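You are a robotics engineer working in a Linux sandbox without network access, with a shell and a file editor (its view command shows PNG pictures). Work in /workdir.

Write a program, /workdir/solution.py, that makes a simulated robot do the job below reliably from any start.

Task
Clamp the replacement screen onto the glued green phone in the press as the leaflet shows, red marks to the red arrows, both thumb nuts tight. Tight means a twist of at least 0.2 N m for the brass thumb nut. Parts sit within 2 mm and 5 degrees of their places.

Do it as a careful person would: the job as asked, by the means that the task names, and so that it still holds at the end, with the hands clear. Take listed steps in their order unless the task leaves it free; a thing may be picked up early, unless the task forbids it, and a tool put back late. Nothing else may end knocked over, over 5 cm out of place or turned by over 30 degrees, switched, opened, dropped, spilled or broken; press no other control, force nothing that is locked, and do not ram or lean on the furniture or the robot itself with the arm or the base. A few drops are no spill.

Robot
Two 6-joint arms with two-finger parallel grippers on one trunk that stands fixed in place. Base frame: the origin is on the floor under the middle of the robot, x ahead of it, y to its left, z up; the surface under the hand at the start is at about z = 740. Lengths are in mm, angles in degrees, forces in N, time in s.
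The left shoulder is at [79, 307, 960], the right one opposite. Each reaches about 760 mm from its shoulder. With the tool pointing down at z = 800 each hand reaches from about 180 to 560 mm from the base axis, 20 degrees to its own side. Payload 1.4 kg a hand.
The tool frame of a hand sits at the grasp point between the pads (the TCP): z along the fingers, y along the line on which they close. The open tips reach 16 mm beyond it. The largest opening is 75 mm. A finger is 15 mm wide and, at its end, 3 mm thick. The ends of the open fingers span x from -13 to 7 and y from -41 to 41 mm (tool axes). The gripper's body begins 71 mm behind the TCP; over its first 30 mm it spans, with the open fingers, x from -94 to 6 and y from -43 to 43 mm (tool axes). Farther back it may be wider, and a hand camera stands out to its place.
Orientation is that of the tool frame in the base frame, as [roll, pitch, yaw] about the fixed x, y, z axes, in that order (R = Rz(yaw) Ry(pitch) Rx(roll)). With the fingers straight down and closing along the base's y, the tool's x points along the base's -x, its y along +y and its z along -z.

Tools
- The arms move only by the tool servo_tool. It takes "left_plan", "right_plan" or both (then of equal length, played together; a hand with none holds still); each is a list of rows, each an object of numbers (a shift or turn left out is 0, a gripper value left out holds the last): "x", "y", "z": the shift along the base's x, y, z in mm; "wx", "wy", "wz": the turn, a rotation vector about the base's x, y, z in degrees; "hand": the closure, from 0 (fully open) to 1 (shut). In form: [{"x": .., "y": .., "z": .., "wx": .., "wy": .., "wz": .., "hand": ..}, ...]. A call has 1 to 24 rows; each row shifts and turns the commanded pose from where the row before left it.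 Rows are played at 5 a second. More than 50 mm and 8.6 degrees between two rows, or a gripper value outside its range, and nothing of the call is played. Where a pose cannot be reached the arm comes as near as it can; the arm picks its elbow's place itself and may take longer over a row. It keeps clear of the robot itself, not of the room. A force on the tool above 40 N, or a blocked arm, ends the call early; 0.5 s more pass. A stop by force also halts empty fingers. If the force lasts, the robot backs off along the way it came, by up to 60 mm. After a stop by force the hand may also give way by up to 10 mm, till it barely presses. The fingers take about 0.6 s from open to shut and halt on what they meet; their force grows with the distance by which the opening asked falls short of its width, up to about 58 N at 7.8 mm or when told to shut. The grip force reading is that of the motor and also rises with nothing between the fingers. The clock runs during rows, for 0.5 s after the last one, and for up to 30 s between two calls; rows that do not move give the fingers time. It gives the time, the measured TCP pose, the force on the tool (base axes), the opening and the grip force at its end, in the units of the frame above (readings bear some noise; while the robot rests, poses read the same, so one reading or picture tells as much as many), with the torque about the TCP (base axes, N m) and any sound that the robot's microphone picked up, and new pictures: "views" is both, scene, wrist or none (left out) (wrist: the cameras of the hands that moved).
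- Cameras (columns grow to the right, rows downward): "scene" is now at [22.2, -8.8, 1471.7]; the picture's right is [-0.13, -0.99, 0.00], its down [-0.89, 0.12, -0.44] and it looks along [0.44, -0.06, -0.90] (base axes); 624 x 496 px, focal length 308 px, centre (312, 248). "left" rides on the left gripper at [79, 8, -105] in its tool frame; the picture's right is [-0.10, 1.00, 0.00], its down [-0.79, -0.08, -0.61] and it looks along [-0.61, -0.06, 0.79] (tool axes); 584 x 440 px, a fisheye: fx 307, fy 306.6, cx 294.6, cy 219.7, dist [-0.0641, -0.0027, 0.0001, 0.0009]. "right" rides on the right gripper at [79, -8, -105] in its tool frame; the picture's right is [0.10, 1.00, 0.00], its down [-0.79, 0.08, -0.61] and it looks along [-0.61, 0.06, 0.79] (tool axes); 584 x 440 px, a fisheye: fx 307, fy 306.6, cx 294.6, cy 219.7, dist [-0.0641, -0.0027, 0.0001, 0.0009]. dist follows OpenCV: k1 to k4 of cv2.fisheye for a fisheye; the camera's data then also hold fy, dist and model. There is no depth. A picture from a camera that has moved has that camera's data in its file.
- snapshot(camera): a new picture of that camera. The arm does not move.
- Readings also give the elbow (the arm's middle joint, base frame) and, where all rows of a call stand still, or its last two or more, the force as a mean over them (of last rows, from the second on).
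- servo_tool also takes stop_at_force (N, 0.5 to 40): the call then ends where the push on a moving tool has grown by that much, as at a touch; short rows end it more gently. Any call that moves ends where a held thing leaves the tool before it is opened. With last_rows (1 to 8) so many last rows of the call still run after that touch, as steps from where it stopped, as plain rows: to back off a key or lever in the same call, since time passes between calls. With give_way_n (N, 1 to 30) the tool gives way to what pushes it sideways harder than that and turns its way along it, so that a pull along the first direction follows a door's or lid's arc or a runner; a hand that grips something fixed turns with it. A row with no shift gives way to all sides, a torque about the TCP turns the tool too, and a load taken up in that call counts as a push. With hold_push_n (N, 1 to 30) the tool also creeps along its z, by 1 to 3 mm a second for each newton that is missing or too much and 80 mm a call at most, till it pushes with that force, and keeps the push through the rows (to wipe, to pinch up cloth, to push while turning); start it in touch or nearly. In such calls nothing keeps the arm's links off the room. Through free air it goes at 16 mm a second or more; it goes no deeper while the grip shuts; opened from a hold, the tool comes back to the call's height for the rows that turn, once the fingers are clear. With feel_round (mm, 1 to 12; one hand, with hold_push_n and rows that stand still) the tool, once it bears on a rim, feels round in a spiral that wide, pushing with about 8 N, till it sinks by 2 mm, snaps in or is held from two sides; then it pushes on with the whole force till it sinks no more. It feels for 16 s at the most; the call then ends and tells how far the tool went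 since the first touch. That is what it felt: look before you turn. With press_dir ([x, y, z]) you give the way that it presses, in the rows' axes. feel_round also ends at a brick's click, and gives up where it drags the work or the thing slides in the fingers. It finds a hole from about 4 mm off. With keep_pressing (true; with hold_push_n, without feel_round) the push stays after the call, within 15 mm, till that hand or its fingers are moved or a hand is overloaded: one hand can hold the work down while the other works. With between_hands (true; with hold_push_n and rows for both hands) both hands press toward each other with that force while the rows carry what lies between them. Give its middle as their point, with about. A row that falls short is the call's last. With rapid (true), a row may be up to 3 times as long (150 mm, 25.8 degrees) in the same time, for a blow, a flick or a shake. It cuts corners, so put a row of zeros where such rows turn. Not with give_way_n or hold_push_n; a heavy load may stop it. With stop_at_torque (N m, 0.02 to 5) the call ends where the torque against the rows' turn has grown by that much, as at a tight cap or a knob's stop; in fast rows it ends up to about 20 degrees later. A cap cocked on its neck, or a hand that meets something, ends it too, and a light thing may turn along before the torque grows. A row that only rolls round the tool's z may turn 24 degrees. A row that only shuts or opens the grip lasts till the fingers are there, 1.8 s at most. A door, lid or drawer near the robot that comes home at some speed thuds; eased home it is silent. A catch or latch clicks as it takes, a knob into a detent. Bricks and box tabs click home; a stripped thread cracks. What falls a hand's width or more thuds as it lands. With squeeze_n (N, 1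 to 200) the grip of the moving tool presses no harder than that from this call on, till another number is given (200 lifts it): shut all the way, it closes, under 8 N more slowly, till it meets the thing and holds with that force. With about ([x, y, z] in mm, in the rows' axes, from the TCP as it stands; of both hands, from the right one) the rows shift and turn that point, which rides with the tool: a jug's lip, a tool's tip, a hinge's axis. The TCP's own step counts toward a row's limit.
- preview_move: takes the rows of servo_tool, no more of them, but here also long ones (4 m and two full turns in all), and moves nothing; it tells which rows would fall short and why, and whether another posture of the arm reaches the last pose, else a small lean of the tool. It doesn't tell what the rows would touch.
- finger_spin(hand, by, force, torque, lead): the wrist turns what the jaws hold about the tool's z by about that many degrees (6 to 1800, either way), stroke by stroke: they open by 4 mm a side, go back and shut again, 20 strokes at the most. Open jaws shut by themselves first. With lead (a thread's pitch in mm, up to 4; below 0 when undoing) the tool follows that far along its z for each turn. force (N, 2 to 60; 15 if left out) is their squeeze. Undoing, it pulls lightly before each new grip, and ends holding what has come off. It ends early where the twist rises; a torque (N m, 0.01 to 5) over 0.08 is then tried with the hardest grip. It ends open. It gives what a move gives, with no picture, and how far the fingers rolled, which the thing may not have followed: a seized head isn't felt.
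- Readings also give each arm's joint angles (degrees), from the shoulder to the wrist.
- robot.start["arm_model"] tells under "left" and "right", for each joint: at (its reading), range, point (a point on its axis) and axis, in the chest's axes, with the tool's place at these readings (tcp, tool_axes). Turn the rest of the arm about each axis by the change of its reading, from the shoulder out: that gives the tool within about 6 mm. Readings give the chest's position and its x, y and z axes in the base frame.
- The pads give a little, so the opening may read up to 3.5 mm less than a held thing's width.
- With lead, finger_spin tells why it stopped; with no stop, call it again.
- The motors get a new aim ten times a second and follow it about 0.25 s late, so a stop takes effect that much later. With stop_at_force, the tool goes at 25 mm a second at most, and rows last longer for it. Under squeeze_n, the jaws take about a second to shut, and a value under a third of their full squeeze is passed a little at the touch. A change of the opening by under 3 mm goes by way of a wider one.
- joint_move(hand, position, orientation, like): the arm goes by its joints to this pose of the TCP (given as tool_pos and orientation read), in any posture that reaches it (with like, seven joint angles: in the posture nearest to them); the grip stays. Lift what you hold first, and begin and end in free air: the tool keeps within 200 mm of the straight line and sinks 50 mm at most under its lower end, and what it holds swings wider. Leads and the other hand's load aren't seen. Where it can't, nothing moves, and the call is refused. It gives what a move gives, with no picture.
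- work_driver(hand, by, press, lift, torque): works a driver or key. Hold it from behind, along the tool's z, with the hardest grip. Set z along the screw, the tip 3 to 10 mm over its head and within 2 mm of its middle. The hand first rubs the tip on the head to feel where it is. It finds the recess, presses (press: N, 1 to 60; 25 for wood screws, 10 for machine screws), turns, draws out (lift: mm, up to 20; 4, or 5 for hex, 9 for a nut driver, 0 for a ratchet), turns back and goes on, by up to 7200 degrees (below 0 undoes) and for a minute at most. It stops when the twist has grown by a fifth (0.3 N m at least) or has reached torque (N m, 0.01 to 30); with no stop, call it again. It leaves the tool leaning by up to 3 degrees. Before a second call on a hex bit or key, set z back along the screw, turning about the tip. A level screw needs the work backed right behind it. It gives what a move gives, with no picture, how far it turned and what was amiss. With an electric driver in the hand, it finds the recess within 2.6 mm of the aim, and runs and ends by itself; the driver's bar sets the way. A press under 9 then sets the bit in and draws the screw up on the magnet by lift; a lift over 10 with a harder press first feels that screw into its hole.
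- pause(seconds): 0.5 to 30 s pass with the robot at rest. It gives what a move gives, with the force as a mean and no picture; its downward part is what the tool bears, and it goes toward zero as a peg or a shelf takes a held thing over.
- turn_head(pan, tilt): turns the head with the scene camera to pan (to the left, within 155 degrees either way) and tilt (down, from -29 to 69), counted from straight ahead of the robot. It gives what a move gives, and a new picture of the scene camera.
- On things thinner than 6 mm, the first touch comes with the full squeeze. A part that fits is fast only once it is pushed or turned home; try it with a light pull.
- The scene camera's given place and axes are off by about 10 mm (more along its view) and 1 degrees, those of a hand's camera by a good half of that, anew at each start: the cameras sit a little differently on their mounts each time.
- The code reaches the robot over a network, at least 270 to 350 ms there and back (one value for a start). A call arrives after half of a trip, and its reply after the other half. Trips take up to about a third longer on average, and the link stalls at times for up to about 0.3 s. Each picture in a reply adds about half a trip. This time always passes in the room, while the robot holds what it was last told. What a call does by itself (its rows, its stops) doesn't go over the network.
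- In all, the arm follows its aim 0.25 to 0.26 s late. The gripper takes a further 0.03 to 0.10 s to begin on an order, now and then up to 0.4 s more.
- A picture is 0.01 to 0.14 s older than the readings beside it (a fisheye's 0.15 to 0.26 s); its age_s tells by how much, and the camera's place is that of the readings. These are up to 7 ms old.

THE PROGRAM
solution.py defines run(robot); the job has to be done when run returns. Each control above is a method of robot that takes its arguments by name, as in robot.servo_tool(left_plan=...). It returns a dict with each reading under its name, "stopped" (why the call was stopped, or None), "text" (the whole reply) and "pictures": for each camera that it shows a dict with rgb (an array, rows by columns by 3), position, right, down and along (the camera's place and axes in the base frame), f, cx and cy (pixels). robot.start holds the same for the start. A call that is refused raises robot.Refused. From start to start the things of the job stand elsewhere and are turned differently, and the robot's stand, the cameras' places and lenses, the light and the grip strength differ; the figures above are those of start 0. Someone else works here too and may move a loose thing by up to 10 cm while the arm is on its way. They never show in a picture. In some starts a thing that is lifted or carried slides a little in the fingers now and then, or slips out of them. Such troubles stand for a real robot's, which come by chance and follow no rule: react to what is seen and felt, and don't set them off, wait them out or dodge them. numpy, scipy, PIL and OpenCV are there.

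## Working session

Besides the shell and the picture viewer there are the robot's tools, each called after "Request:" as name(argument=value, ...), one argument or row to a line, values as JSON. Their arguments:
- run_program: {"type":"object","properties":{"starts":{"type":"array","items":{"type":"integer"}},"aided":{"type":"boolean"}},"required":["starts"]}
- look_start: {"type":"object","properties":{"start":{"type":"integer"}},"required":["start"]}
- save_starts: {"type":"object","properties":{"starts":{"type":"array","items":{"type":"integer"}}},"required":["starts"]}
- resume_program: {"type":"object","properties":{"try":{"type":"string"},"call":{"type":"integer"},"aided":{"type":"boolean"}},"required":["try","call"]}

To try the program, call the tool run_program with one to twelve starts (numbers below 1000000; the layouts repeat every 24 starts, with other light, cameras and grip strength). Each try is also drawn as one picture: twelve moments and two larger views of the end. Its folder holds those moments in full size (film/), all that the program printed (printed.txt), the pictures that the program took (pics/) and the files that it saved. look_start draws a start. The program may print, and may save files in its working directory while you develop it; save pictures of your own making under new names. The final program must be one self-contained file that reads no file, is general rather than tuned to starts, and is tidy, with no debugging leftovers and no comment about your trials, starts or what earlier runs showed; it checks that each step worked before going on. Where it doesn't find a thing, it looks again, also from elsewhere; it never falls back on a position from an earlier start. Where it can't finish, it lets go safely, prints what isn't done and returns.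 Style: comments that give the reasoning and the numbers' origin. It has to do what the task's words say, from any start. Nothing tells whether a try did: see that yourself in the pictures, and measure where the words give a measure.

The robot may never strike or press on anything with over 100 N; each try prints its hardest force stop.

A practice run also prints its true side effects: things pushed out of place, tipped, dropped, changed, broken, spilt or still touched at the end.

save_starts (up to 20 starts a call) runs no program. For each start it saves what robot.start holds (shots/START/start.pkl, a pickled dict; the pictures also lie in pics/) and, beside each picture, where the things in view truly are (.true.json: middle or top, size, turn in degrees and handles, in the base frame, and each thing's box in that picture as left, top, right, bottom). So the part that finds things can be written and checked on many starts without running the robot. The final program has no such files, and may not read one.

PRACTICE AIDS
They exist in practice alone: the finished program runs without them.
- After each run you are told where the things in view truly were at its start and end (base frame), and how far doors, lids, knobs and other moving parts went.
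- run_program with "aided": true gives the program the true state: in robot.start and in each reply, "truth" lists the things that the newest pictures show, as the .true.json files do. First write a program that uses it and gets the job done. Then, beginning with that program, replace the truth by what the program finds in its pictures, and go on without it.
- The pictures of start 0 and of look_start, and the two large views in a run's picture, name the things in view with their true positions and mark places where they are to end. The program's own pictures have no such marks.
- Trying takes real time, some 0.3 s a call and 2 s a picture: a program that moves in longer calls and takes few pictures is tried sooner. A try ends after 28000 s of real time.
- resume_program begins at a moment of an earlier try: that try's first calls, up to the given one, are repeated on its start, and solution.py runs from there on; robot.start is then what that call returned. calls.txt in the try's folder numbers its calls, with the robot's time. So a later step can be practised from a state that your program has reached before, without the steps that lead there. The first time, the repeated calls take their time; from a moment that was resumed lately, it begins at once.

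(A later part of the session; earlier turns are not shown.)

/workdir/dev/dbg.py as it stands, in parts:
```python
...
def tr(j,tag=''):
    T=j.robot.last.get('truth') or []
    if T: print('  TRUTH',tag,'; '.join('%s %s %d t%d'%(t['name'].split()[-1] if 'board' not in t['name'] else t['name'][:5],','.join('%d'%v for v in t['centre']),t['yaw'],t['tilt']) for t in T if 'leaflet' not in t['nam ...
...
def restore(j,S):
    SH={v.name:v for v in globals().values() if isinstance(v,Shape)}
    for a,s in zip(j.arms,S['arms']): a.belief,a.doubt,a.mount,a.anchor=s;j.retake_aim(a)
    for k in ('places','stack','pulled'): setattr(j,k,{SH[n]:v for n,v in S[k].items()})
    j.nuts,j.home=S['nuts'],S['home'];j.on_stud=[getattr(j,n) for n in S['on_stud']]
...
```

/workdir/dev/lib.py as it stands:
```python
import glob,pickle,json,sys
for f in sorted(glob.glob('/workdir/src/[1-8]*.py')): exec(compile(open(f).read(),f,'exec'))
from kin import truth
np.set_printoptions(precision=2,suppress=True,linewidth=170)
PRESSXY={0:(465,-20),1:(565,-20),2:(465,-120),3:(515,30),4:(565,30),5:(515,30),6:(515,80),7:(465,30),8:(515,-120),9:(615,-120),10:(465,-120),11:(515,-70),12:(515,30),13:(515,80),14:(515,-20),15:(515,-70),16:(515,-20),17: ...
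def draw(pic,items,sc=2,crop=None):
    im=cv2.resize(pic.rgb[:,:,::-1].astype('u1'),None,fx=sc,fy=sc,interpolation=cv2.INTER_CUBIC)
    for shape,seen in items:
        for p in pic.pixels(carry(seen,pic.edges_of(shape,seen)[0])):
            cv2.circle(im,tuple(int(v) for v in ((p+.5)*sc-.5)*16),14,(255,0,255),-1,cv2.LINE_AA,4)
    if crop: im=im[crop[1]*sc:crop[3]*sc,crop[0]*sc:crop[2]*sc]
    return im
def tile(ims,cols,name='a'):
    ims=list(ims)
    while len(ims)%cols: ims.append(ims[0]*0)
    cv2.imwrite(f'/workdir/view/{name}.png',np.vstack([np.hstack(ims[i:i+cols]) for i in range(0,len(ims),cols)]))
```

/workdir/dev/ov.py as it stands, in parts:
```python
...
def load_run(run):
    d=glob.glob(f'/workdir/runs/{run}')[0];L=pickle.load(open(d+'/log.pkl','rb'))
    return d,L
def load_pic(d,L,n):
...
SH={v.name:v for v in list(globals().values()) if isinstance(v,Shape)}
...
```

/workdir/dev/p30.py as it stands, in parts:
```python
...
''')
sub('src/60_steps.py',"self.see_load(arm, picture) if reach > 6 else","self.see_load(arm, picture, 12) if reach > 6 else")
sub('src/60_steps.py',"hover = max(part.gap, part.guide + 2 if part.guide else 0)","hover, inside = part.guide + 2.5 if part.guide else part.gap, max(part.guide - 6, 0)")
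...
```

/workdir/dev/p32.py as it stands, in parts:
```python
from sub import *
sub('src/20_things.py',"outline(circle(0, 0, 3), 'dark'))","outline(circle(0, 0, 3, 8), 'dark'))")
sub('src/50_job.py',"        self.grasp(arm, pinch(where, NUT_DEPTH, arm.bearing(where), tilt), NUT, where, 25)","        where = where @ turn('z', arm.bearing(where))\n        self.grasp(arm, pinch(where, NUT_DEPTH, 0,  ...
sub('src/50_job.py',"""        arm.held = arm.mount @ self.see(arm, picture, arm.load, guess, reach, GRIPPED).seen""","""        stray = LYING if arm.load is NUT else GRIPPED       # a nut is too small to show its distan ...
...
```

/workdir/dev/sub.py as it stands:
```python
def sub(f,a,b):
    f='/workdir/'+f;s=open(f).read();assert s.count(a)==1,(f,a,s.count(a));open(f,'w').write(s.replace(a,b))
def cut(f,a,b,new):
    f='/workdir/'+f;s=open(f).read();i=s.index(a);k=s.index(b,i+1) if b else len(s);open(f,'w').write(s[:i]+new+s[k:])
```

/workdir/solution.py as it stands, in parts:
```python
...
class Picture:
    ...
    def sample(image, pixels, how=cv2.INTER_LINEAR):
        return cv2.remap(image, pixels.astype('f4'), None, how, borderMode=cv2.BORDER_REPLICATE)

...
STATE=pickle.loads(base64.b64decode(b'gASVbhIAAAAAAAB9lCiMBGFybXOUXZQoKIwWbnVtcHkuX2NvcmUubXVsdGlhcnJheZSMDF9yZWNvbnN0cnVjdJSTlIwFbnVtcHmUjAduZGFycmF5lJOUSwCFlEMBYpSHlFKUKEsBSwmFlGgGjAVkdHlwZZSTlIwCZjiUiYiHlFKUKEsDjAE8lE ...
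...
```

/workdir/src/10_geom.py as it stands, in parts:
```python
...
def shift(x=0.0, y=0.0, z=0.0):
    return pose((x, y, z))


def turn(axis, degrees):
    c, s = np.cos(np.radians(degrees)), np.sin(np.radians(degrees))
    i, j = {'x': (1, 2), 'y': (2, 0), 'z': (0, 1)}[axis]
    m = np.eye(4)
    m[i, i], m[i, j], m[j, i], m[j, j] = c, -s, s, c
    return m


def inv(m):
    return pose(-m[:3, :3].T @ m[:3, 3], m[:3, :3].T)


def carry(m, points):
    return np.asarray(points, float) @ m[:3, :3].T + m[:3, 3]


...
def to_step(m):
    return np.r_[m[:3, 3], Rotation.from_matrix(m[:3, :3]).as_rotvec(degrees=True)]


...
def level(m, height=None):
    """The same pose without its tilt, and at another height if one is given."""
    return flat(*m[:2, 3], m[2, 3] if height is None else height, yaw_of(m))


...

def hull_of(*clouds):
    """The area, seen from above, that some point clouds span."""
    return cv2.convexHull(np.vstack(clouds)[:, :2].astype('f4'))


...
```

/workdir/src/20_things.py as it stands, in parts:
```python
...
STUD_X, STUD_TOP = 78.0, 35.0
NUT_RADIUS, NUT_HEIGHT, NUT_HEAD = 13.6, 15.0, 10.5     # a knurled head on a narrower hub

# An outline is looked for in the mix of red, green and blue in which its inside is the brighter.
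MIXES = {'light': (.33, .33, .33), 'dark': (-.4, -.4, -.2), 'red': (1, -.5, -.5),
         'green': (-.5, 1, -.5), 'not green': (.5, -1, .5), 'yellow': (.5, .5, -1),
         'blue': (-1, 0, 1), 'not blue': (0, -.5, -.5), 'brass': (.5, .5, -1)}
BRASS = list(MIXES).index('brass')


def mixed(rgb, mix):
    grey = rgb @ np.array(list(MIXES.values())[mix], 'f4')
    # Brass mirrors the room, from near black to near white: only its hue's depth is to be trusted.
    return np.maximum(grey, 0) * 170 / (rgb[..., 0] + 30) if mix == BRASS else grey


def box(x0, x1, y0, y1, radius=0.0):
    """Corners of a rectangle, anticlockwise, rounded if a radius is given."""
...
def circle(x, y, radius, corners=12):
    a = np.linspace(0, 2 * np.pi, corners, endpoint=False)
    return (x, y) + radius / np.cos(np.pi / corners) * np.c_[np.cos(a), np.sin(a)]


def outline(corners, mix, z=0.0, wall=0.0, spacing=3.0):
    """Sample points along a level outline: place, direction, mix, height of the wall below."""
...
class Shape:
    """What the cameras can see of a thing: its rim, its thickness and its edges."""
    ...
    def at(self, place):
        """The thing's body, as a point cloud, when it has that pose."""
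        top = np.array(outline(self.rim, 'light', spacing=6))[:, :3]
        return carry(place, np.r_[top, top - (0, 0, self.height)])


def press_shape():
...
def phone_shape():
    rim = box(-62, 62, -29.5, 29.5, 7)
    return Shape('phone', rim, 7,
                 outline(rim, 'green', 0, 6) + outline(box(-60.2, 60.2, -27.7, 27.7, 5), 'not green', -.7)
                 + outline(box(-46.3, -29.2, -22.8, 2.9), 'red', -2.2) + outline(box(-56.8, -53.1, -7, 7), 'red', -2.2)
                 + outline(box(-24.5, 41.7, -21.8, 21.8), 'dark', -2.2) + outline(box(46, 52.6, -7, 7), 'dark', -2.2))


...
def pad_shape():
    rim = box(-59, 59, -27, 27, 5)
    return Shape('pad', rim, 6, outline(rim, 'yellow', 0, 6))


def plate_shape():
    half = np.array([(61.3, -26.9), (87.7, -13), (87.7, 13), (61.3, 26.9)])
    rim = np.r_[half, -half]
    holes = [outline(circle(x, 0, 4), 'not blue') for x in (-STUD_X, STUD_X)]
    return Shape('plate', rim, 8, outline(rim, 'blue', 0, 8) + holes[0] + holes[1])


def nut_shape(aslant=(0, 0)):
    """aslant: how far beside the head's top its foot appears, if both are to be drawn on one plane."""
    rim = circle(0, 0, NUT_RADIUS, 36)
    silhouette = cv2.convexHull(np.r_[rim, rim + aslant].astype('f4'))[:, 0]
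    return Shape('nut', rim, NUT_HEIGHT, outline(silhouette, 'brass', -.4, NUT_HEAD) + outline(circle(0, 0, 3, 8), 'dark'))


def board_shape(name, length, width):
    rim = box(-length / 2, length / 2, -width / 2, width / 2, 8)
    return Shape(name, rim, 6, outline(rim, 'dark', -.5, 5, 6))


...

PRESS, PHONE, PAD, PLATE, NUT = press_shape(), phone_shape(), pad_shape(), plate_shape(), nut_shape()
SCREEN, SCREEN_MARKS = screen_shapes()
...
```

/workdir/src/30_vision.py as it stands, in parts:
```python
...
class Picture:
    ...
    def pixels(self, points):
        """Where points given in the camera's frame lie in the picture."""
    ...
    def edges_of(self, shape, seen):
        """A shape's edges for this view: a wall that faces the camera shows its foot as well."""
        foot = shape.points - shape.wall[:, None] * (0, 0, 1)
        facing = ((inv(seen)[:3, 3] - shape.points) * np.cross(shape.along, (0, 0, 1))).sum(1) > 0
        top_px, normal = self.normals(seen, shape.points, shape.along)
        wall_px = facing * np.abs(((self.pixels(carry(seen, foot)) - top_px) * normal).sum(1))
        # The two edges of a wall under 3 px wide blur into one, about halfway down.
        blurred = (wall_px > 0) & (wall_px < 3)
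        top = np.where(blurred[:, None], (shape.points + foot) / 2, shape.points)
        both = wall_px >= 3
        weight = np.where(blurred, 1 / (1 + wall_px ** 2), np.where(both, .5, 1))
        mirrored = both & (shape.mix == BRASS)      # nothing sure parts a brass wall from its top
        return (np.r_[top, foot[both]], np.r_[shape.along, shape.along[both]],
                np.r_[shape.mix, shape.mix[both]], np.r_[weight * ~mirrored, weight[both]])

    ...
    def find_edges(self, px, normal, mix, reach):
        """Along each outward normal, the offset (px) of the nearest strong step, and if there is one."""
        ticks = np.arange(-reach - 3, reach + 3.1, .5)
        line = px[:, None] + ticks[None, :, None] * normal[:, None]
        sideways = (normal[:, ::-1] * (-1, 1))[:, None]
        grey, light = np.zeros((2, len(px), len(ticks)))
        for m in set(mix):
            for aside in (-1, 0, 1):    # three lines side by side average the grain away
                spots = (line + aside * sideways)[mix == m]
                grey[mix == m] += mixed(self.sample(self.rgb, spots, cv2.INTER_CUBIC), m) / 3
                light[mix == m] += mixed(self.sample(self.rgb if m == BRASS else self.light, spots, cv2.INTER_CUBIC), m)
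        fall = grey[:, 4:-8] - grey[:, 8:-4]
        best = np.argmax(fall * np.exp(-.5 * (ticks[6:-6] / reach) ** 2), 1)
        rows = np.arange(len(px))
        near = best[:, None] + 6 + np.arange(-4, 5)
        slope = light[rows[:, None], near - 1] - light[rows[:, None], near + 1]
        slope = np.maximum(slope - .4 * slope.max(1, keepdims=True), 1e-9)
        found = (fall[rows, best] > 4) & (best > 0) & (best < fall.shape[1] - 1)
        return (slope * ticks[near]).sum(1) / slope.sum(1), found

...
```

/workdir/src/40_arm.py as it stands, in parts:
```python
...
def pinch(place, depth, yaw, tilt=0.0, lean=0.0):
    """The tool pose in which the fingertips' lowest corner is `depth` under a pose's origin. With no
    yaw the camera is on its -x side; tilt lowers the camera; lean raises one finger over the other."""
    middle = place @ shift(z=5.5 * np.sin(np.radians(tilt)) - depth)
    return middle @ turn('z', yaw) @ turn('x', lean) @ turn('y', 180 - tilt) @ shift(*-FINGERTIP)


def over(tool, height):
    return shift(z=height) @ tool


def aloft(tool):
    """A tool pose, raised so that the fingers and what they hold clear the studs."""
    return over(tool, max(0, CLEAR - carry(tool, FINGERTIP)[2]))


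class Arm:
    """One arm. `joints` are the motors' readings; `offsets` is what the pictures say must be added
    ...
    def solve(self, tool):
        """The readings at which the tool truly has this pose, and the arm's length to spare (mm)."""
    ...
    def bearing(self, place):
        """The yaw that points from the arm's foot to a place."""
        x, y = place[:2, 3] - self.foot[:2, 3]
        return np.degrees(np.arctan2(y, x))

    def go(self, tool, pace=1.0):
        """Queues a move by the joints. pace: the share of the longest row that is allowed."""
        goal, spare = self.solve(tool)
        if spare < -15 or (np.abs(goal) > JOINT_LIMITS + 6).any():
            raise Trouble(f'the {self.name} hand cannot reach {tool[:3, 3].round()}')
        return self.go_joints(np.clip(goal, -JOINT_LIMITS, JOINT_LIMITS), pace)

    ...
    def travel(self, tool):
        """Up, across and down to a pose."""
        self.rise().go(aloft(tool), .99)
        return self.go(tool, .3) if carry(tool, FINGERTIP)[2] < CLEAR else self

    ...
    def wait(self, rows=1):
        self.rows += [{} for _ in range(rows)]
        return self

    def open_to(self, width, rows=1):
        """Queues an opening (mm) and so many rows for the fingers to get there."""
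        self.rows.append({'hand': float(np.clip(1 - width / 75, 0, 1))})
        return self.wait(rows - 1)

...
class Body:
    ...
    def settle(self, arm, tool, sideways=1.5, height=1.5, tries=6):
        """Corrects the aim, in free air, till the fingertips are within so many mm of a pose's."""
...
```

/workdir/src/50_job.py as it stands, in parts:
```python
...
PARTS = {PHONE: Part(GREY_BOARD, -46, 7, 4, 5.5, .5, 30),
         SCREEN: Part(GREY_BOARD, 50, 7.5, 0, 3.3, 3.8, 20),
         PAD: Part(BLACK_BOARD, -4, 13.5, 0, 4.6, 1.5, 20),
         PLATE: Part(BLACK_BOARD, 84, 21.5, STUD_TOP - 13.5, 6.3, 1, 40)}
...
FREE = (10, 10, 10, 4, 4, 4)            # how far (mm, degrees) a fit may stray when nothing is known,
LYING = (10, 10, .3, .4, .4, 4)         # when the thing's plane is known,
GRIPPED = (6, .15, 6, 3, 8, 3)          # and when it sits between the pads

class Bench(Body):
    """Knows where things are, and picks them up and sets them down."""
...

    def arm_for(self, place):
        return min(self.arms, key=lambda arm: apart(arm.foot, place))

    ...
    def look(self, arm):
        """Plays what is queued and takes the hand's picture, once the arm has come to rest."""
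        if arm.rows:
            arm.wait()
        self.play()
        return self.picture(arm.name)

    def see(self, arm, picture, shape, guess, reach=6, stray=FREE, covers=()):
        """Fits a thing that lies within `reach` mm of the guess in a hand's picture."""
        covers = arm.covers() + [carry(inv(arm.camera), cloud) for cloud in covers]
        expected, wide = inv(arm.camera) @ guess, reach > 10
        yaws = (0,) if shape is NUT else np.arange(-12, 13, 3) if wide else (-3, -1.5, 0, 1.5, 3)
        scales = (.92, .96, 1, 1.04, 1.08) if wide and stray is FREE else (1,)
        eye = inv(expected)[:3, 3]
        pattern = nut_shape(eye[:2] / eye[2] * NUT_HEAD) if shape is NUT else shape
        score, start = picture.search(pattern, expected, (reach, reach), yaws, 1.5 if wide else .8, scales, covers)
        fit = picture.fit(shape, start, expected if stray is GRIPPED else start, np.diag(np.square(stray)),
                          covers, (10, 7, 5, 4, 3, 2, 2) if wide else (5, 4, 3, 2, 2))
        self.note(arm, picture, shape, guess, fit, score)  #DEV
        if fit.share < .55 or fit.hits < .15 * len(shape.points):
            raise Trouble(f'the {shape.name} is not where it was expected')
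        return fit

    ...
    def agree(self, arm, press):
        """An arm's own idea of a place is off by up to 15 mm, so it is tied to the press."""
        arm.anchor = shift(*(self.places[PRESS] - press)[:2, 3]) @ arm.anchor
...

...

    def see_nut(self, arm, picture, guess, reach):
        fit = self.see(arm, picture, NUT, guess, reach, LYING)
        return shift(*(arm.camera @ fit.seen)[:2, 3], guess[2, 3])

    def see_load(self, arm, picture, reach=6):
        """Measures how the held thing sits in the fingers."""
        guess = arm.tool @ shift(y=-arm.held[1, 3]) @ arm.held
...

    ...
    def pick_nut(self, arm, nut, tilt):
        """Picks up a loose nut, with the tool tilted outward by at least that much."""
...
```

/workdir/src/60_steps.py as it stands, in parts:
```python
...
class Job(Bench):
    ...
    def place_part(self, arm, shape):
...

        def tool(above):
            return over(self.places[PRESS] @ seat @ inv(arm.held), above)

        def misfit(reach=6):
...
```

View /workdir/view/a.png

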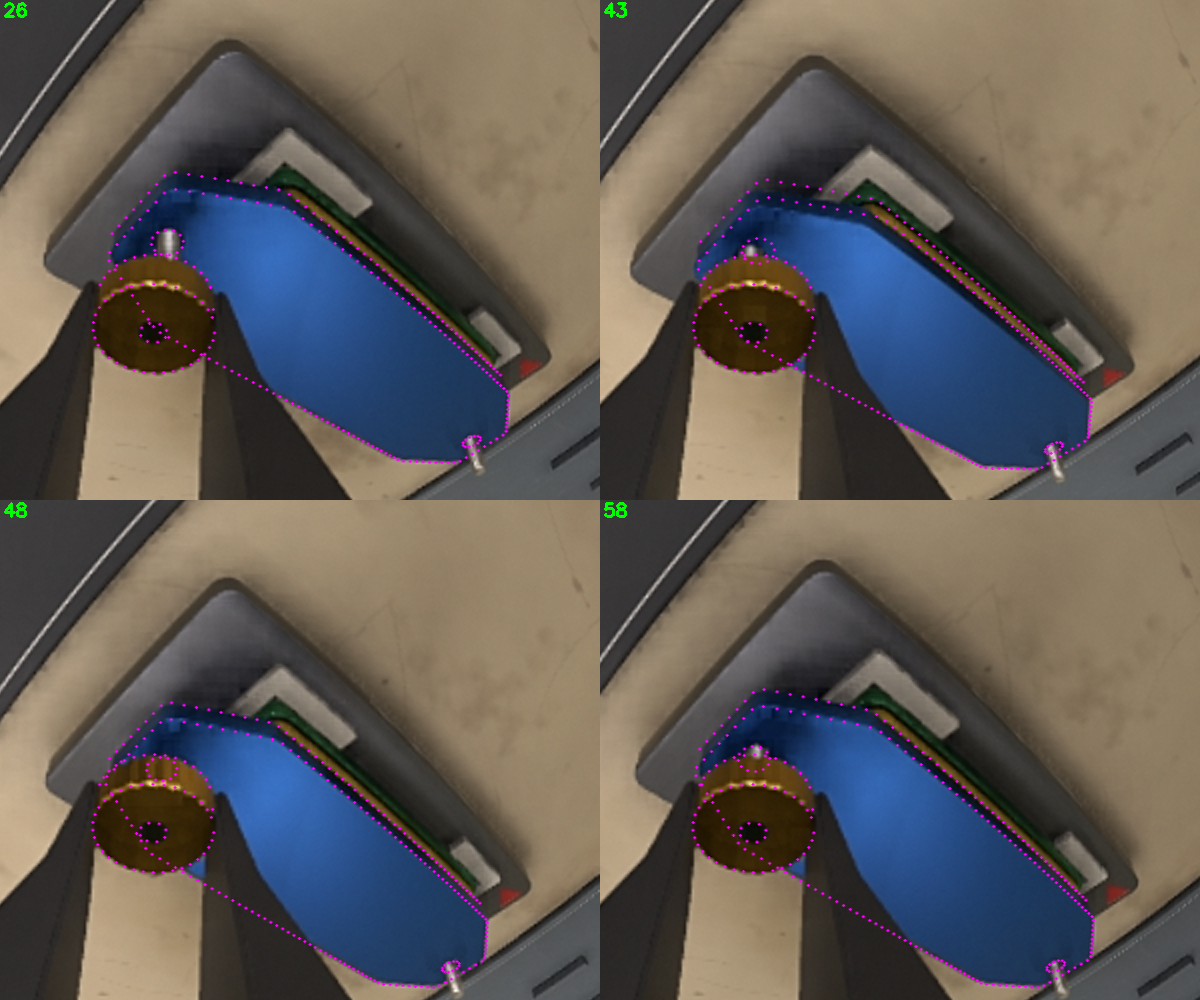

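```bash
cd /workdir && cat > dev/a23.py <<'E'
import sys;sys.path.insert(0,'/workdir/dev')
from ov import *
class A: covers=Arm.covers
B=Bench.__new__(Bench);B.note=lambda *a:None
S=pickle.load(open('runs/020_start7/plate.pkl','rb'));ims=[]
for run,ns,sx in (('022_start7',(16,22,26,28,32,39,43,48,50,56,58),78),('020_start7',(182,190),78),('020_start7',(205,209),-78)):
  d,L=load_run(run)
  for n in ns:
    e=[e for e in L if e['n']==n];nut,pl=e
    p=load_pic(d,L,n);a=A();a.opening,a.mount,a.camera=pl['opening'],pl['mount'],pl['camera']
    press=pl['guess']@inv(level(S['stack']['plate'],21.5))
    cov=[NUT.at(a.camera@nut['seen'])]+[SH[k].at(press@v) for k,v in S['stack'].items()]
    out=[]
    for stray in (FREE,(10,10,10,.1,.1,4)):
        try: f=B.see(a,p,PRESS,press,6,stray,cov)
        except Trouble as t: print(n,t);continue
        rel=inv(f.seen)@nut['seen'];eye=inv(f.seen)[:3,3];top=rel[:3,3]
        t=(50-eye[2])/(top[2]-eye[2]);q=eye+t*(top-eye)-15*rel[:3,2]
        R=press[:3,:3];out.append('%.2f %3.0f rel %s touch %s tilt %s'%(f.share,f.hits,R@(top-15*rel[:3,2]-(sx,0,35)),(R@(q-(sx,0,35)))[:2],to_step(inv(press)@a.camera@f.seen)[2:5]))
    print(n,' | '.join(out))
    if n in (16,58,205,209):
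        im=np.ascontiguousarray(draw(p,[(PRESS,f.seen)],2))
        for x in (-78,78):
            for q in p.pixels(carry(f.seen,np.c_[circle(x,0,3),np.full(12,35)])): cv2.circle(im,tuple(int(v) for v in ((q+.5)*2-.5)*16),10,(0,0,255),-1,cv2.LINE_AA,4)
        ims.append(im[:600,360:1000] if n<100 else im[:600,200:840])
tile(ims,2)
E
python dev/a23.py
```

```text
16 0.82  75 rel [ 0.65  3.53 17.41] touch [12.65 12.57] tilt [-1.27  1.43  0.83] | 0.65  65 rel [ 0.19  3.72 15.49] touch [11.5  12.26] tilt [-0.41 -0.    0.02]
22 0.76  67 rel [ 4.98 -0.11  4.23] touch [7.96 2.16] tilt [0.38 1.67 0.43] | 0.64  62 rel [4.44 0.91 3.07] touch [6.74 2.63] tilt [ 1.06  0.01 -0.01]
26 0.69  60 rel [ 6.07 -0.23  1.36] touch [7.08 0.57] tilt [-0.37  2.4   0.55] | 0.61  61 rel [ 5.5   1.85 -0.27] touch [5.26 1.67] tilt [ 0.69  0.01 -0.02]
28 0.75  68 rel [1.41 1.55 3.62] touch [3.95 3.52] tilt [-0.89  1.98  0.47] | 0.61  61 rel [0.53 1.74 3.19] touch [2.96 3.58] tilt [-1.05  0.01  0.01]
32 0.66  67 rel [ 1.59  5.47 -5.21] touch [-3.14  1.72] tilt [ 2.78 -2.17 -1.51] | 0.56  56 rel [ 0.35  2.31 -0.24] touch [0.14 2.15] tilt [-0.37  0.02 -0.01]
39 0.72  69 rel [-1.84 -1.03  5.05] touch [1.71 1.7 ] tilt [-0.67  2.28  0.73] | 0.58  58 rel [-2.68 -0.51  3.61] touch [0.09 1.57] tilt [-0.32  0.01  0.  ]
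43 0.60  60 rel [ 0.43  4.79 -6.58] touch [-5.83 -0.17] tilt [ 2.27 -2.75 -1.72] | 0.57  58 rel [-0.4   3.67 -2.58] touch [-2.59  1.96] tilt [ 0.4  -0.01 -0.01]
48 0.68  61 rel [-3.66 -6.39  5.84] touch [ 0.56 -3.38] tilt [-1.83  1.51  1.08] | 0.60  58 rel [-3.72 -6.55  3.36] touch [-1.13 -4.69] tilt [-1.02  0.    0.01]
50 0.66  64 rel [-2.97 -5.51  0.45] touch [-2.66 -5.27] tilt [-2.74  2.01  0.97] | 0.58  58 rel [-3.2  -5.69 -1.31] touch [-4.21 -6.45] tilt [-2.52  0.01  0.01]
56 0.72  66 rel [1.05 0.22 5.99] touch [5.29 3.42] tilt [-0.94  1.74  1.22] | 0.65  62 rel [ 0.87 -0.14  3.59] touch [3.61 1.93] tilt [-0.17  0.    0.01]
58 0.70  66 rel [ 0.69 -0.16  0.21] touch [ 0.84 -0.05] tilt [-2.11  1.59  0.89] | 0.56  56 rel [ 0.6   0.25 -1.7 ] touch [-0.7  -0.73] tilt [-1.37  0.    0.02]
182 0.75  74 rel [-1.74  0.95 15.65] touch [9.52 9.21] tilt [-1.42  1.31  0.72] | 0.65  70 rel [-2.16  1.11 13.99] touch [8.46 8.89] tilt [-0.75 -0.    0.03]
190 0.71  72 rel [ 1.12 -1.22  4.74] touch [5.09 1.45] tilt [-0.67  1.79  0.57] | 0.58  60 rel [ 0.63 -0.61  3.56] touch [3.82 1.51] tilt [-0.27  0.02 -0.  ]
205 0.81  48 rel [ 0.5   0.66 16.22] touch [16.54 20.67] tilt [0.15 0.75 0.5 ] | 0.80  47 rel [ 0.39  1.22 15.  ] touch [15.79 20.31] tilt [2.06 0.01 0.  ]
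209 the press is not where it was expected
209 0.76  40 rel [-1.38 -1.59  3.2 ] touch [2.03 2.63] tilt [-2.06  1.25  0.89]
```

View /workdir/view/a.png

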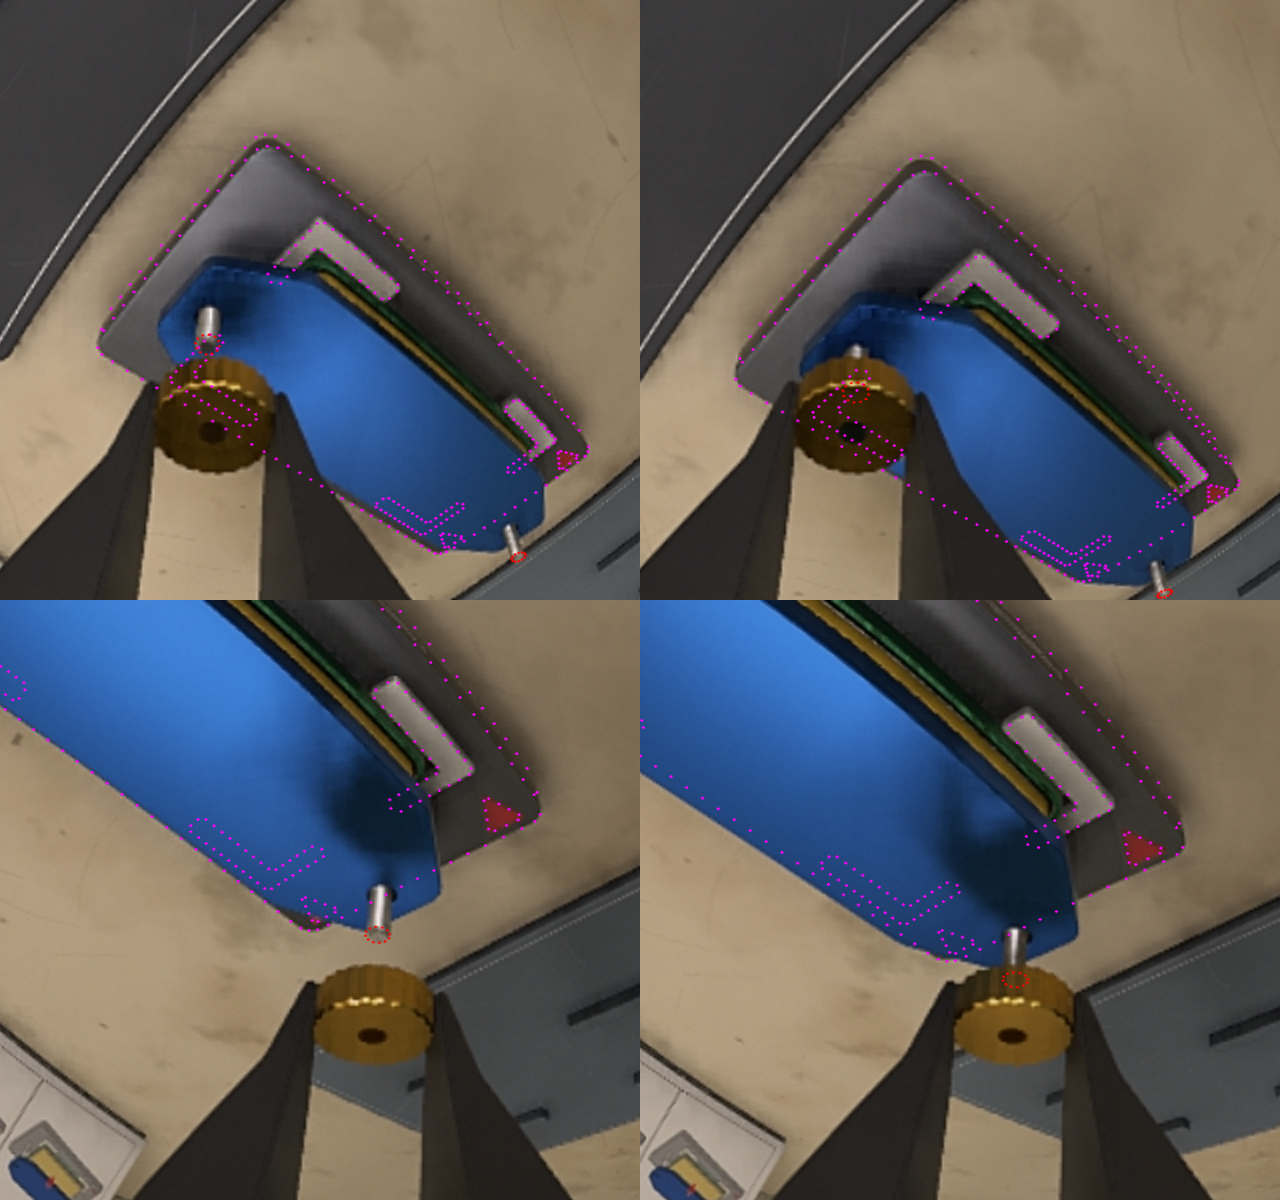

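```bash
cd /workdir/dev && cat > p33.py <<'E'
from sub import *
cut('src/20_things.py',"# An outline is looked","def box",'''# An outline is looked for in the mix of red, green and blue in which its inside is the brighter.
MIXES = {'light': (.33, .33, .33), 'dark': (-.4, -.4, -.2), 'red': (1, -.5, -.5), 'green': (-.5, 1, -.5),
         'not green': (.5, -1, .5), 'yellow': (.5, .5, -1), 'not blue': (0, -.5, -.5),
         'brass': (.5, .5, -1), 'blue': (-1, 0, 1)}
METALS = list(MIXES).index('brass')     # this mix and those after it


def mixed(rgb, mix):
    grey = rgb @ np.array(list(MIXES.values())[mix], 'f4')
    # Metal mirrors the room, from near black to near white: only its hue's depth is to be trusted.
    return np.maximum(grey, 0) * 170 / (rgb.max(-1) + 30) if mix >= METALS else grey


''')
sub('src/30_vision.py',"mirrored = both & (shape.mix == BRASS)      # nothing sure parts a brass wall from its top","mirrored = both & (shape.mix >= METALS)     # nothing sure parts a metal wall from its top")
sub('src/30_vision.py',"if m == BRASS else","if m >= METALS else")
E
cp -r ../src ../src_v2; python p33.py; cd ..; cat > dev/a23.py <<'E'
import sys;sys.path.insert(0,'/workdir/dev')
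from ov import *
class A: covers=Arm.covers
B=Bench.__new__(Bench);B.note=lambda *a:None
ims=[];TR={26:(3.6,-1),32:(-1.4,0),43:(-3.4,-1),50:(-5.4,-6),58:(-2.4,-1)}
for run,ns,sx in (('022_start7',(16,22,26,28,32,39,43,48,50,56,58),78),('020_start7',(182,190),78),('020_start7',(205,209),-78)):
  d,L=load_run(run)
  for n in ns:
    e=[e for e in L if e['n']==n];nut,pl=e
    p=load_pic(d,L,n);a=A();a.opening,a.mount,a.camera=pl['opening'],pl['mount'],pl['camera']
    press=pl['guess']
    cov=[NUT.at(a.camera@nut['seen'])]
    out=[]
    for stray in ((10,10,10,.1,.1,4),FREE):
        try: f=B.see(a,p,PLATE,press,6,stray,cov)
        except Trouble as t: print(n,t);continue
        rel=inv(f.seen)@nut['seen'];eye=inv(f.seen)[:3,3];top=rel[:3,3]
        t=(29.5-eye[2])/(top[2]-eye[2]);q=eye+t*(top-eye)-15*rel[:3,2]
        R=press[:3,:3];out.append('%.2f %3.0f rel %s touch %s tilt %s'%(f.share,f.hits,R@(top-15*rel[:3,2]-(sx,0,14.5)),(R@(q-(sx,0,35)))[:2],to_step(inv(press)@a.camera@f.seen)[2:5]))
    print(n,' | '.join(out),TR.get(n,''))
    if n in (43,58,205,209):
        im=np.ascontiguousarray(draw(p,[(PLATE,f.seen)],2))
        ims.append(im[200:600,360:1000] if n<100 else im[50:450,200:840])
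tile(ims,2)
E
python dev/a23.py
```

```text
16 0.64  62 rel [-2.73  1.41 17.49] touch [10.16 10.91] tilt [-3.43 -0.01  0.  ] | 0.72  70 rel [-2.85  1.74 14.32] touch [ 8.81 10.22] tilt [-1.42 -2.8  -0.79] 
22 0.71  64 rel [ 1.59 -2.61  5.03] touch [5.4  0.18] tilt [-1.89 -0.01 -0.01] | 0.77  70 rel [2.24 0.05 2.49] touch [4.3  1.52] tilt [ 0.33 -2.72 -0.33] 
26 0.61  56 rel [ 3.12 -0.03  0.78] touch [3.76 0.44] tilt [-1.33 -0.01  0.  ] | 0.73  67 rel [ 3.52  0.73 -1.26] touch [ 2.28 -0.18] tilt [ 0.31 -3.25 -0.46] (3.6, -1)
28 0.65  56 rel [-1.74  1.46  3.45] touch [0.91 3.41] tilt [-2.32 -0.01  0.  ] | 0.71  62 rel [-0.91  5.75 -1.11] touch [-1.96  5.01] tilt [ 1.58 -4.67 -0.52] 
32 the plate is not where it was expected
32 the plate is not where it was expected
32  (-1.4, 0)
39 0.62  49 rel [-4.83 -0.79  3.88] touch [-1.82  1.41] tilt [-1.59 -0.01  0.  ] | 0.74  59 rel [-4.97 -0.6   3.03] touch [-2.36  1.23] tilt [-0.99 -3.7   0.03] 
43 the plate is not where it was expected
43 the plate is not where it was expected
43  (-3.4, -1)
48 the plate is not where it was expected
48 the plate is not where it was expected
48  
50 0.80  62 rel [ -6.88 -12.66   2.18] touch [ -5.2 -11.4] tilt [-7.01 -0.01  0.  ] | 0.72  56 rel [-5.25 -0.97 -3.59] touch [-8.65 -3.21] tilt [-1.08 -5.3   0.42] (-5.4, -6)
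56 0.63  53 rel [-1.53  0.43  3.56] touch [1.21 2.44] tilt [-1.15 -0.01  0.01] | 0.67  57 rel [-2.97 -0.08  7.12] touch [2.89 3.92] tilt [-3.1  -2.42  1.25] 
58 0.68  54 rel [-2.91 -2.46 -0.03] touch [-2.94 -2.48] tilt [-4.06 -0.01  0.  ] | 0.81  63 rel [-1.14  1.12 -3.14] touch [-4.06 -0.88] tilt [-1.1  -5.09 -0.05] (-2.4, -1)
182 0.65  60 rel [-4.44  4.92 12.36] touch [ 5.12 11.56] tilt [-0.14 -0.    0.01] | 0.66  62 rel [-6.09  4.83 13.23] touch [ 5.24 12.19] tilt [-0.57 -3.02  0.55] 
190 0.63  54 rel [-2.3  -3.86  5.7 ] touch [ 2.87 -0.52] tilt [-3.41 -0.01  0.  ] | 0.75  66 rel [-2.32 -1.22  5.07] touch [2.82 1.91] tilt [-2.04 -3.66  0.62] 
205 0.81  69 rel [-1.07 -0.94 17.28] touch [16.82 20.94] tilt [-1.23  0.    0.  ] | 0.83  71 rel [-0.31  0.13 16.67] touch [16.72 20.34] tilt [-1.69  0.31  0.79] 
209 0.89  67 rel [-2.61 -2.18  3.1 ] touch [0.92 2.14] tilt [-1.81 -0.   -0.  ] | 0.89  67 rel [-2.69 -2.29  3.17] touch [0.92 2.14] tilt [-1.76 -0.03 -0.09] 
```

View /workdir/view/a.png

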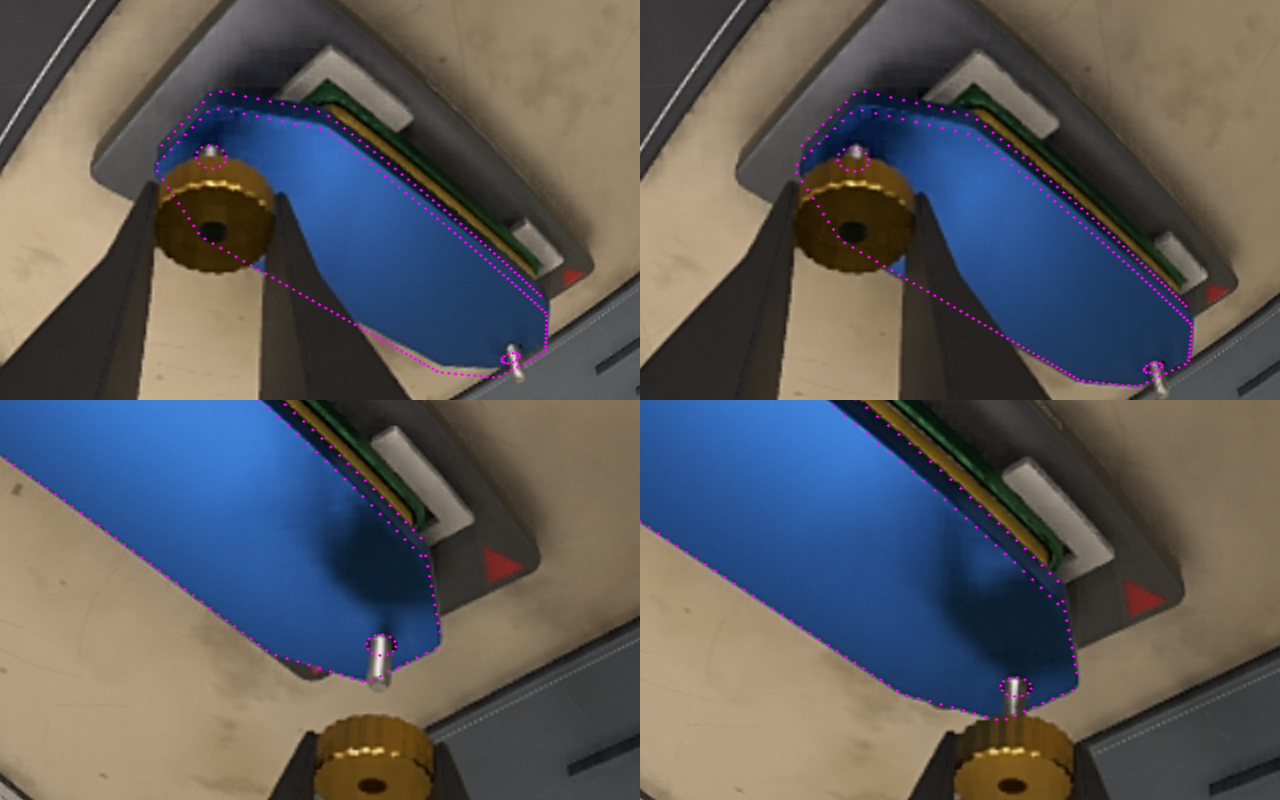

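```bash
cd /workdir && cp src_v2/*.py src/ && sed -i "s/outline(rim, 'blue', 0, 8)/outline(rim, 'blue', 0, 0)/" src/20_things.py && python dev/a23.py
```

```text
16 0.59  75 rel [ 3.73  4.22 14.1 ] touch [13.87 12.2 ] tilt [-0.06  0.01 -0.01] | 0.67  86 rel [ 3.96  3.96 13.83] touch [12.88 11.38] tilt [-0.34  3.23 -0.3 ] 
22 the plate is not where it was expected
22 0.71  87 rel [ 8.46  1.55 -0.13] touch [8.35 1.46] tilt [ 1.82  4.11 -0.69] 
26 the plate is not where it was expected
26 0.70  86 rel [10.1   3.4  -6.39] touch [ 5.61 -0.68] tilt [ 2.98  4.51 -1.62] (3.6, -1)
28 the plate is not where it was expected
28 0.73  85 rel [ 5.76  4.16 -3.63] touch [3.35 1.99] tilt [ 2.34  4.03 -1.6 ] 
32 the plate is not where it was expected
32 0.72  83 rel [ 5.49  4.2  -5.63] touch [1.55 0.56] tilt [ 1.8   4.73 -1.44] (-1.4, 0)
39 the plate is not where it was expected
39 0.75  83 rel [ 2.92  1.72 -2.96] touch [ 0.96 -0.05] tilt [ 2.89  4.45 -1.66] 
43 0.64  74 rel [ 4.    5.67 -4.08] touch [0.62 2.89] tilt [ 0.89  0.01 -0.02] | 0.72  81 rel [ 3.57  2.76 -5.16] touch [-0.11 -0.6 ] tilt [ 0.19  4.9  -1.19] (-3.4, -1)
48 0.58  61 rel [ 1.64 -0.7  -0.88] touch [ 0.98 -1.2 ] tilt [ 2.19  0.01 -0.01] | 0.68  70 rel [ 2.17 -3.36 -4.55] touch [-0.88 -6.05] tilt [ 2.94  4.3  -1.95] 
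50 0.62  63 rel [ 2.01  0.18 -5.24] touch [-1.95 -2.94] tilt [ 0.38  0.01 -0.01] | 0.66  67 rel [ 3.59 -7.93 -9.14] touch [ -2.75 -13.93] tilt [-0.06  2.82 -2.86] (-5.4, -6)
56 the plate is not where it was expected
56 0.69  80 rel [ 5.72  2.68 -2.33] touch [4.16 1.29] tilt [ 2.8   3.93 -1.22] 
58 0.55  62 rel [ 5.73  1.94 -3.47] touch [ 3.16 -0.15] tilt [-0.64  0.01 -0.01] | 0.74  79 rel [ 5.81  3.28 -8.15] touch [ 0.19 -1.65] tilt [ 1.86  2.74 -1.5 ] (-2.4, -1)
182 0.71  85 rel [-2.98  1.35 12.9 ] touch [6.88 8.45] tilt [-0.68 -0.01  0.01] | 0.77  92 rel [-4.6   0.82 17.64] touch [8.62 9.79] tilt [-3.43  0.36  1.46] 
190 the plate is not where it was expected
190 0.70  83 rel [5.6  0.57 0.77] touch [6.11 0.96] tilt [ 0.24  5.33 -0.65] 
205 0.82  84 rel [-0.05 -0.27 15.82] touch [16.34 19.76] tilt [ 0.23 -0.    0.01] | 0.82  84 rel [ 1.37  2.98 12.85] touch [15.17 18.7 ] tilt [ 1.56 -1.16  1.18] 
209 0.83  78 rel [-1.32 -1.09  1.08] touch [-0.1   0.41] tilt [0.21 0.   0.  ] | 0.83  78 rel [-1.45 -1.36  1.41] touch [0.13 0.59] tilt [-0.23  0.29  0.08] 
```

View /workdir/view/a.png

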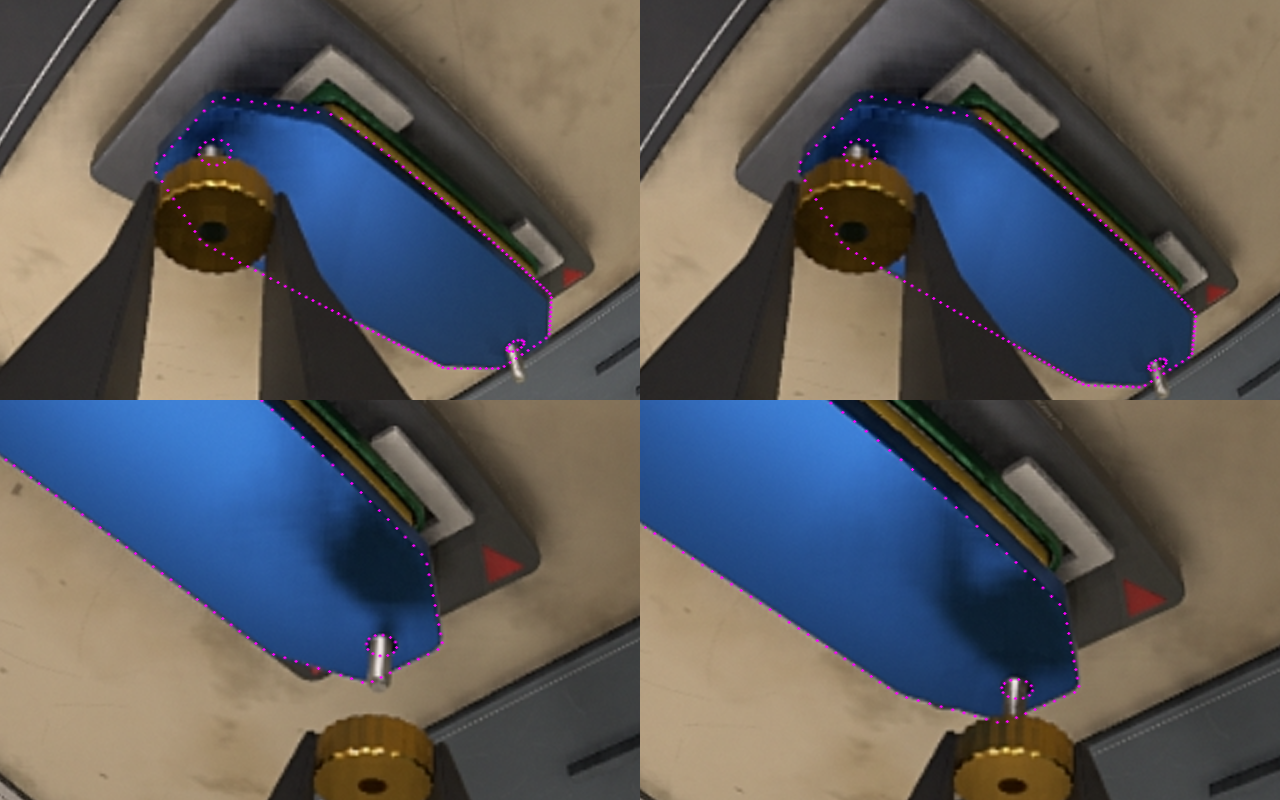

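```bash
cd /workdir && cp src_v2/*.py src/ && cd dev && cat > p34.py <<'E'
from sub import *
sub('src/20_things.py',"'brass': (.5, .5, -1)}","'brass': (.5, .5, -1), 'steel': (1, 0, -.3)}")
sub('src/20_things.py',"def board_shape",'''def stud_shape():
    """A stud as it shows from the side, in an upright plane (y up), where it comes out of the plate."""
    rim = np.array([(-2.8, 9), (-2.8, -.5), (0, -1.7), (2.8, -.5), (2.8, 9)])
    return Shape('stud', rim, 0, [sample for sample in outline(rim, 'steel', spacing=1) if sample[1] < 9])


def board_shape''')
sub('src/20_things.py',"PRESS, PHONE, PAD, PLATE, NUT = press_shape(), phone_shape(), pad_shape(), plate_shape(), nut_shape()","PRESS, STUD, NUT = press_shape(), stud_shape(), nut_shape()\nPHONE, PAD, PLATE = phone_shape(), pad_shape(), plate_shape()")
sub('src/50_job.py',"yaws = (0,) if shape is NUT else","yaws = (0,) if shape in (NUT, STUD) else")
sub('src/50_job.py',"""    def see_nut(self, arm, picture, guess, reach):
        fit = self.see(arm, picture, NUT, guess, reach, LYING)""","""    def see_nut(self, arm, picture, guess, reach, covers=()):
        fit = self.see(arm, picture, NUT, guess, reach, LYING, covers)""")
cut('src/60_steps.py',"\n        def tool(above):\n            return self.facing",None,'''        self.slip_nut_on(arm, side)

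    def see_plate(self, arm, picture):
        """Ties an arm to the closed press, to within a few millimetres."""
        seat = level(self.stack[PLATE], PARTS[PLATE].top)
        fit = self.see(arm, picture, PLATE, self.places[PRESS] @ seat, 25, LYING)
        self.agree(arm, level(arm.camera @ fit.seen) @ inv(seat))

    def see_stud(self, arm, picture, side):
        """Where a stud leaves the plate; only the direction from the camera is measured."""
        foot = over(self.stud(side), PARTS[PLATE].top - STUD_TOP)
        facing = foot @ turn('z', direction(arm.camera, foot) - 90) @ turn('x', 90)
        return arm.camera @ self.see(arm, picture, STUD, facing, 8, UPRIGHT).seen

    def slip_nut_on(self, arm, side):
        """One camera cannot tell how far off the stud is, so the other hand watches from the side."""
        watcher, stud = self.other(arm), self.stud(side)
        view = pinch(stud @ turn('z', watcher.bearing(stud)) @ shift(-140), 0, 0, 20)
        watcher.open_to(75).travel(aloft(view))
        arm.travel(self.facing(arm, over(stud, NUT_HEIGHT + 18)) @ inv(arm.held))
        picture = self.look(arm)
        self.see_load(arm, picture)
        self.see_plate(arm, picture)
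        picture = self.look(watcher)
        self.see_plate(watcher, picture)
        foot = self.see_stud(watcher, picture, side)

        def watched():      # the nut's top, beside and over the stud's foot, on the upright plane through it
            covers = [carry(arm.camera, cloud) for cloud in arm.covers()]
            nut = self.see_nut(watcher, self.look(watcher), level(arm.tool @ arm.held), 15, covers)
            return on_plane(foot, watcher.camera, nut)

        def misfit(aside):  # of the hole in the nut's underside
            picture = self.look(arm)
            self.see_load(arm, picture)
            own, nut = self.see_stud(arm, picture, side), arm.tool @ arm.held
            ways = np.array([foot[:2, 0], own[:2, 0]])
            return np.linalg.solve(ways, (aside, on_plane(own, arm.camera, nut)[0])) - nut[:2, 2] * NUT_HEIGHT

        tool = self.facing(arm, over(self.stud(side), NUT_HEIGHT + 4)) @ inv(arm.held)
        self.settle(arm.go(tool, .2).wait(), tool, .6)
        for wanted in ((0, 0),) * 2 + ((2, 0), (1.5, 0), (1, 0), (.5, 0), (0, 0), (0, -1.5), (0, -1), (0, -.5), (-1, 0), (-1, 1), (0, 1)):
            seen = watched()
            off = misfit(seen[0])
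            print('HOVER', seen, off)
            tool = shift(*(arm.tool - tool)[:2, 3] - off + wanted) @ tool
            self.settle(arm, tool, .3)
            arm.go(over(tool, -11), .05).wait(2)
            seen = watched()
            print('DOWN', wanted, seen, (arm.tool - tool)[:3, 3], arm.force)
            if seen[1] > 24: print('   LANDED', misfit(seen[0]))
            tr(self)
            self.settle(arm.go(tool, .1).wait(), tool, .6)
''')
sub('src/50_job.py',"GRIPPED = (","UPRIGHT = (10, 10, .1, .1, .1, .1)      # for a stud,\nGRIPPED = (")
sub('src/50_job.py',"    def arm_for(self",'''    def other(self, arm):
        return self.left if arm is self.right else self.right

    def arm_for(self''')
sub('src/10_geom.py',"\n\n\ndef hull_of",'''

def direction(a, b):
    """The yaw that points from one pose to another."""
    x, y = b[:2, 3] - a[:2, 3]
    return np.degrees(np.arctan2(y, x))


def on_plane(plane, eye, thing):
    """Where, in a plane's x and y, the line of sight to a thing passes through it."""
    eye, thing = (inv(plane) @ eye)[:3, 3], (inv(plane) @ thing)[:3, 3]
    return (eye + (thing - eye) * eye[2] / (eye[2] - thing[2]))[:2]


def hull_of''')
cut('src/40_arm.py','        """The yaw that points from the arm',"    def go(self","        return direction(self.foot, place)\n\n")
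E
python p34.py; cd ..; cat > dev/e11.py <<'E'
@logged
def run(robot):
    j=Job(robot);restore(j,STATE)
    arm=side=j.right
    nut=min(j.nuts,key=lambda n:n[0,3]);j.pick_nut(arm,nut,18)
    j.slip_nut_on(arm,side)
E
(cat src/[1-8]*.py dev/dbg.py; python dev/mkstate.py runs/020_start7/plate.pkl; cat dev/e11.py) > solution.py
cat > dev/l2.sh <<'E'
#!/bin/bash
sed 's/ off \[.*//; s/score [0-9.]* //; s/ at \[[^]]*\]//; s/  */ /g; s/phone.*; plate/plate/; s/; grey[^;]*//; s/; black[^;]*//; s/; carton[^;]*//' /workdir/runs/$1*/log.txt | cut -c1-200
E
chmod +x dev/l2.sh
```

```text
(no output)
```

Request:
resume_program(
  try="020_start7",
  call=174,
  aided=true,
)

```text
start 7: the program ran to its end; ended at 311 s after 23 calls; force stops 0; side effects: sp nut0 is still touched; picture: runs/023_start7/film.png
truly, at the start (base frame, mm): glued green phone middle [398.0, 274.0, 757.0], turned -83.0 degrees; replacement screen middle [493.0, 285.0, 754.0], turned -83.0 degrees; yellow rubber pad middle [377.0, -193.0, 756.0], turned -89.0 degrees; blue pressure plate middle [465.0, -192.0, 757.0], turned -89.0 degrees; brass thumb nut middle [319.0, 104.0, 747.0], turned -78.0 degrees; brass thumb nut middle [545.0, -358.0, 747.0], turned 98.0 degrees; black press board middle [381.0, -193.0, 747.0], turned -89.0 degrees; grey screen board middle [443.0, 279.0, 746.0], turned -83.0 degrees
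truly, at the end (base frame, mm): glued green phone middle [427.0, 34.0, 758.0], turned -90.0 degrees; replacement screen middle [427.0, 34.0, 760.0], turned -90.0 degrees; yellow rubber pad middle [427.0, 34.0, 764.0], turned -89.0 degrees; blue pressure plate middle [427.0, 35.0, 771.0], turned -89.0 degrees; brass thumb nut middle [426.0, -44.0, 805.0], turned -100.0 degrees; brass thumb nut middle [545.0, -358.0, 747.0], turned 98.0 degrees; screen press base middle [427.0, 35.0, 765.0], turned -89.0 degrees; black press board middle [381.0, -193.0, 747.0], turned -89.0 degrees; grey screen board middle [443.0, 279.0, 746.0], turned -83.0 degrees; press leaflet middle [745.0, -6.0, 873.0], turned -111.0 degrees
FAIL Trouble('the nut is not where it was expected')
```

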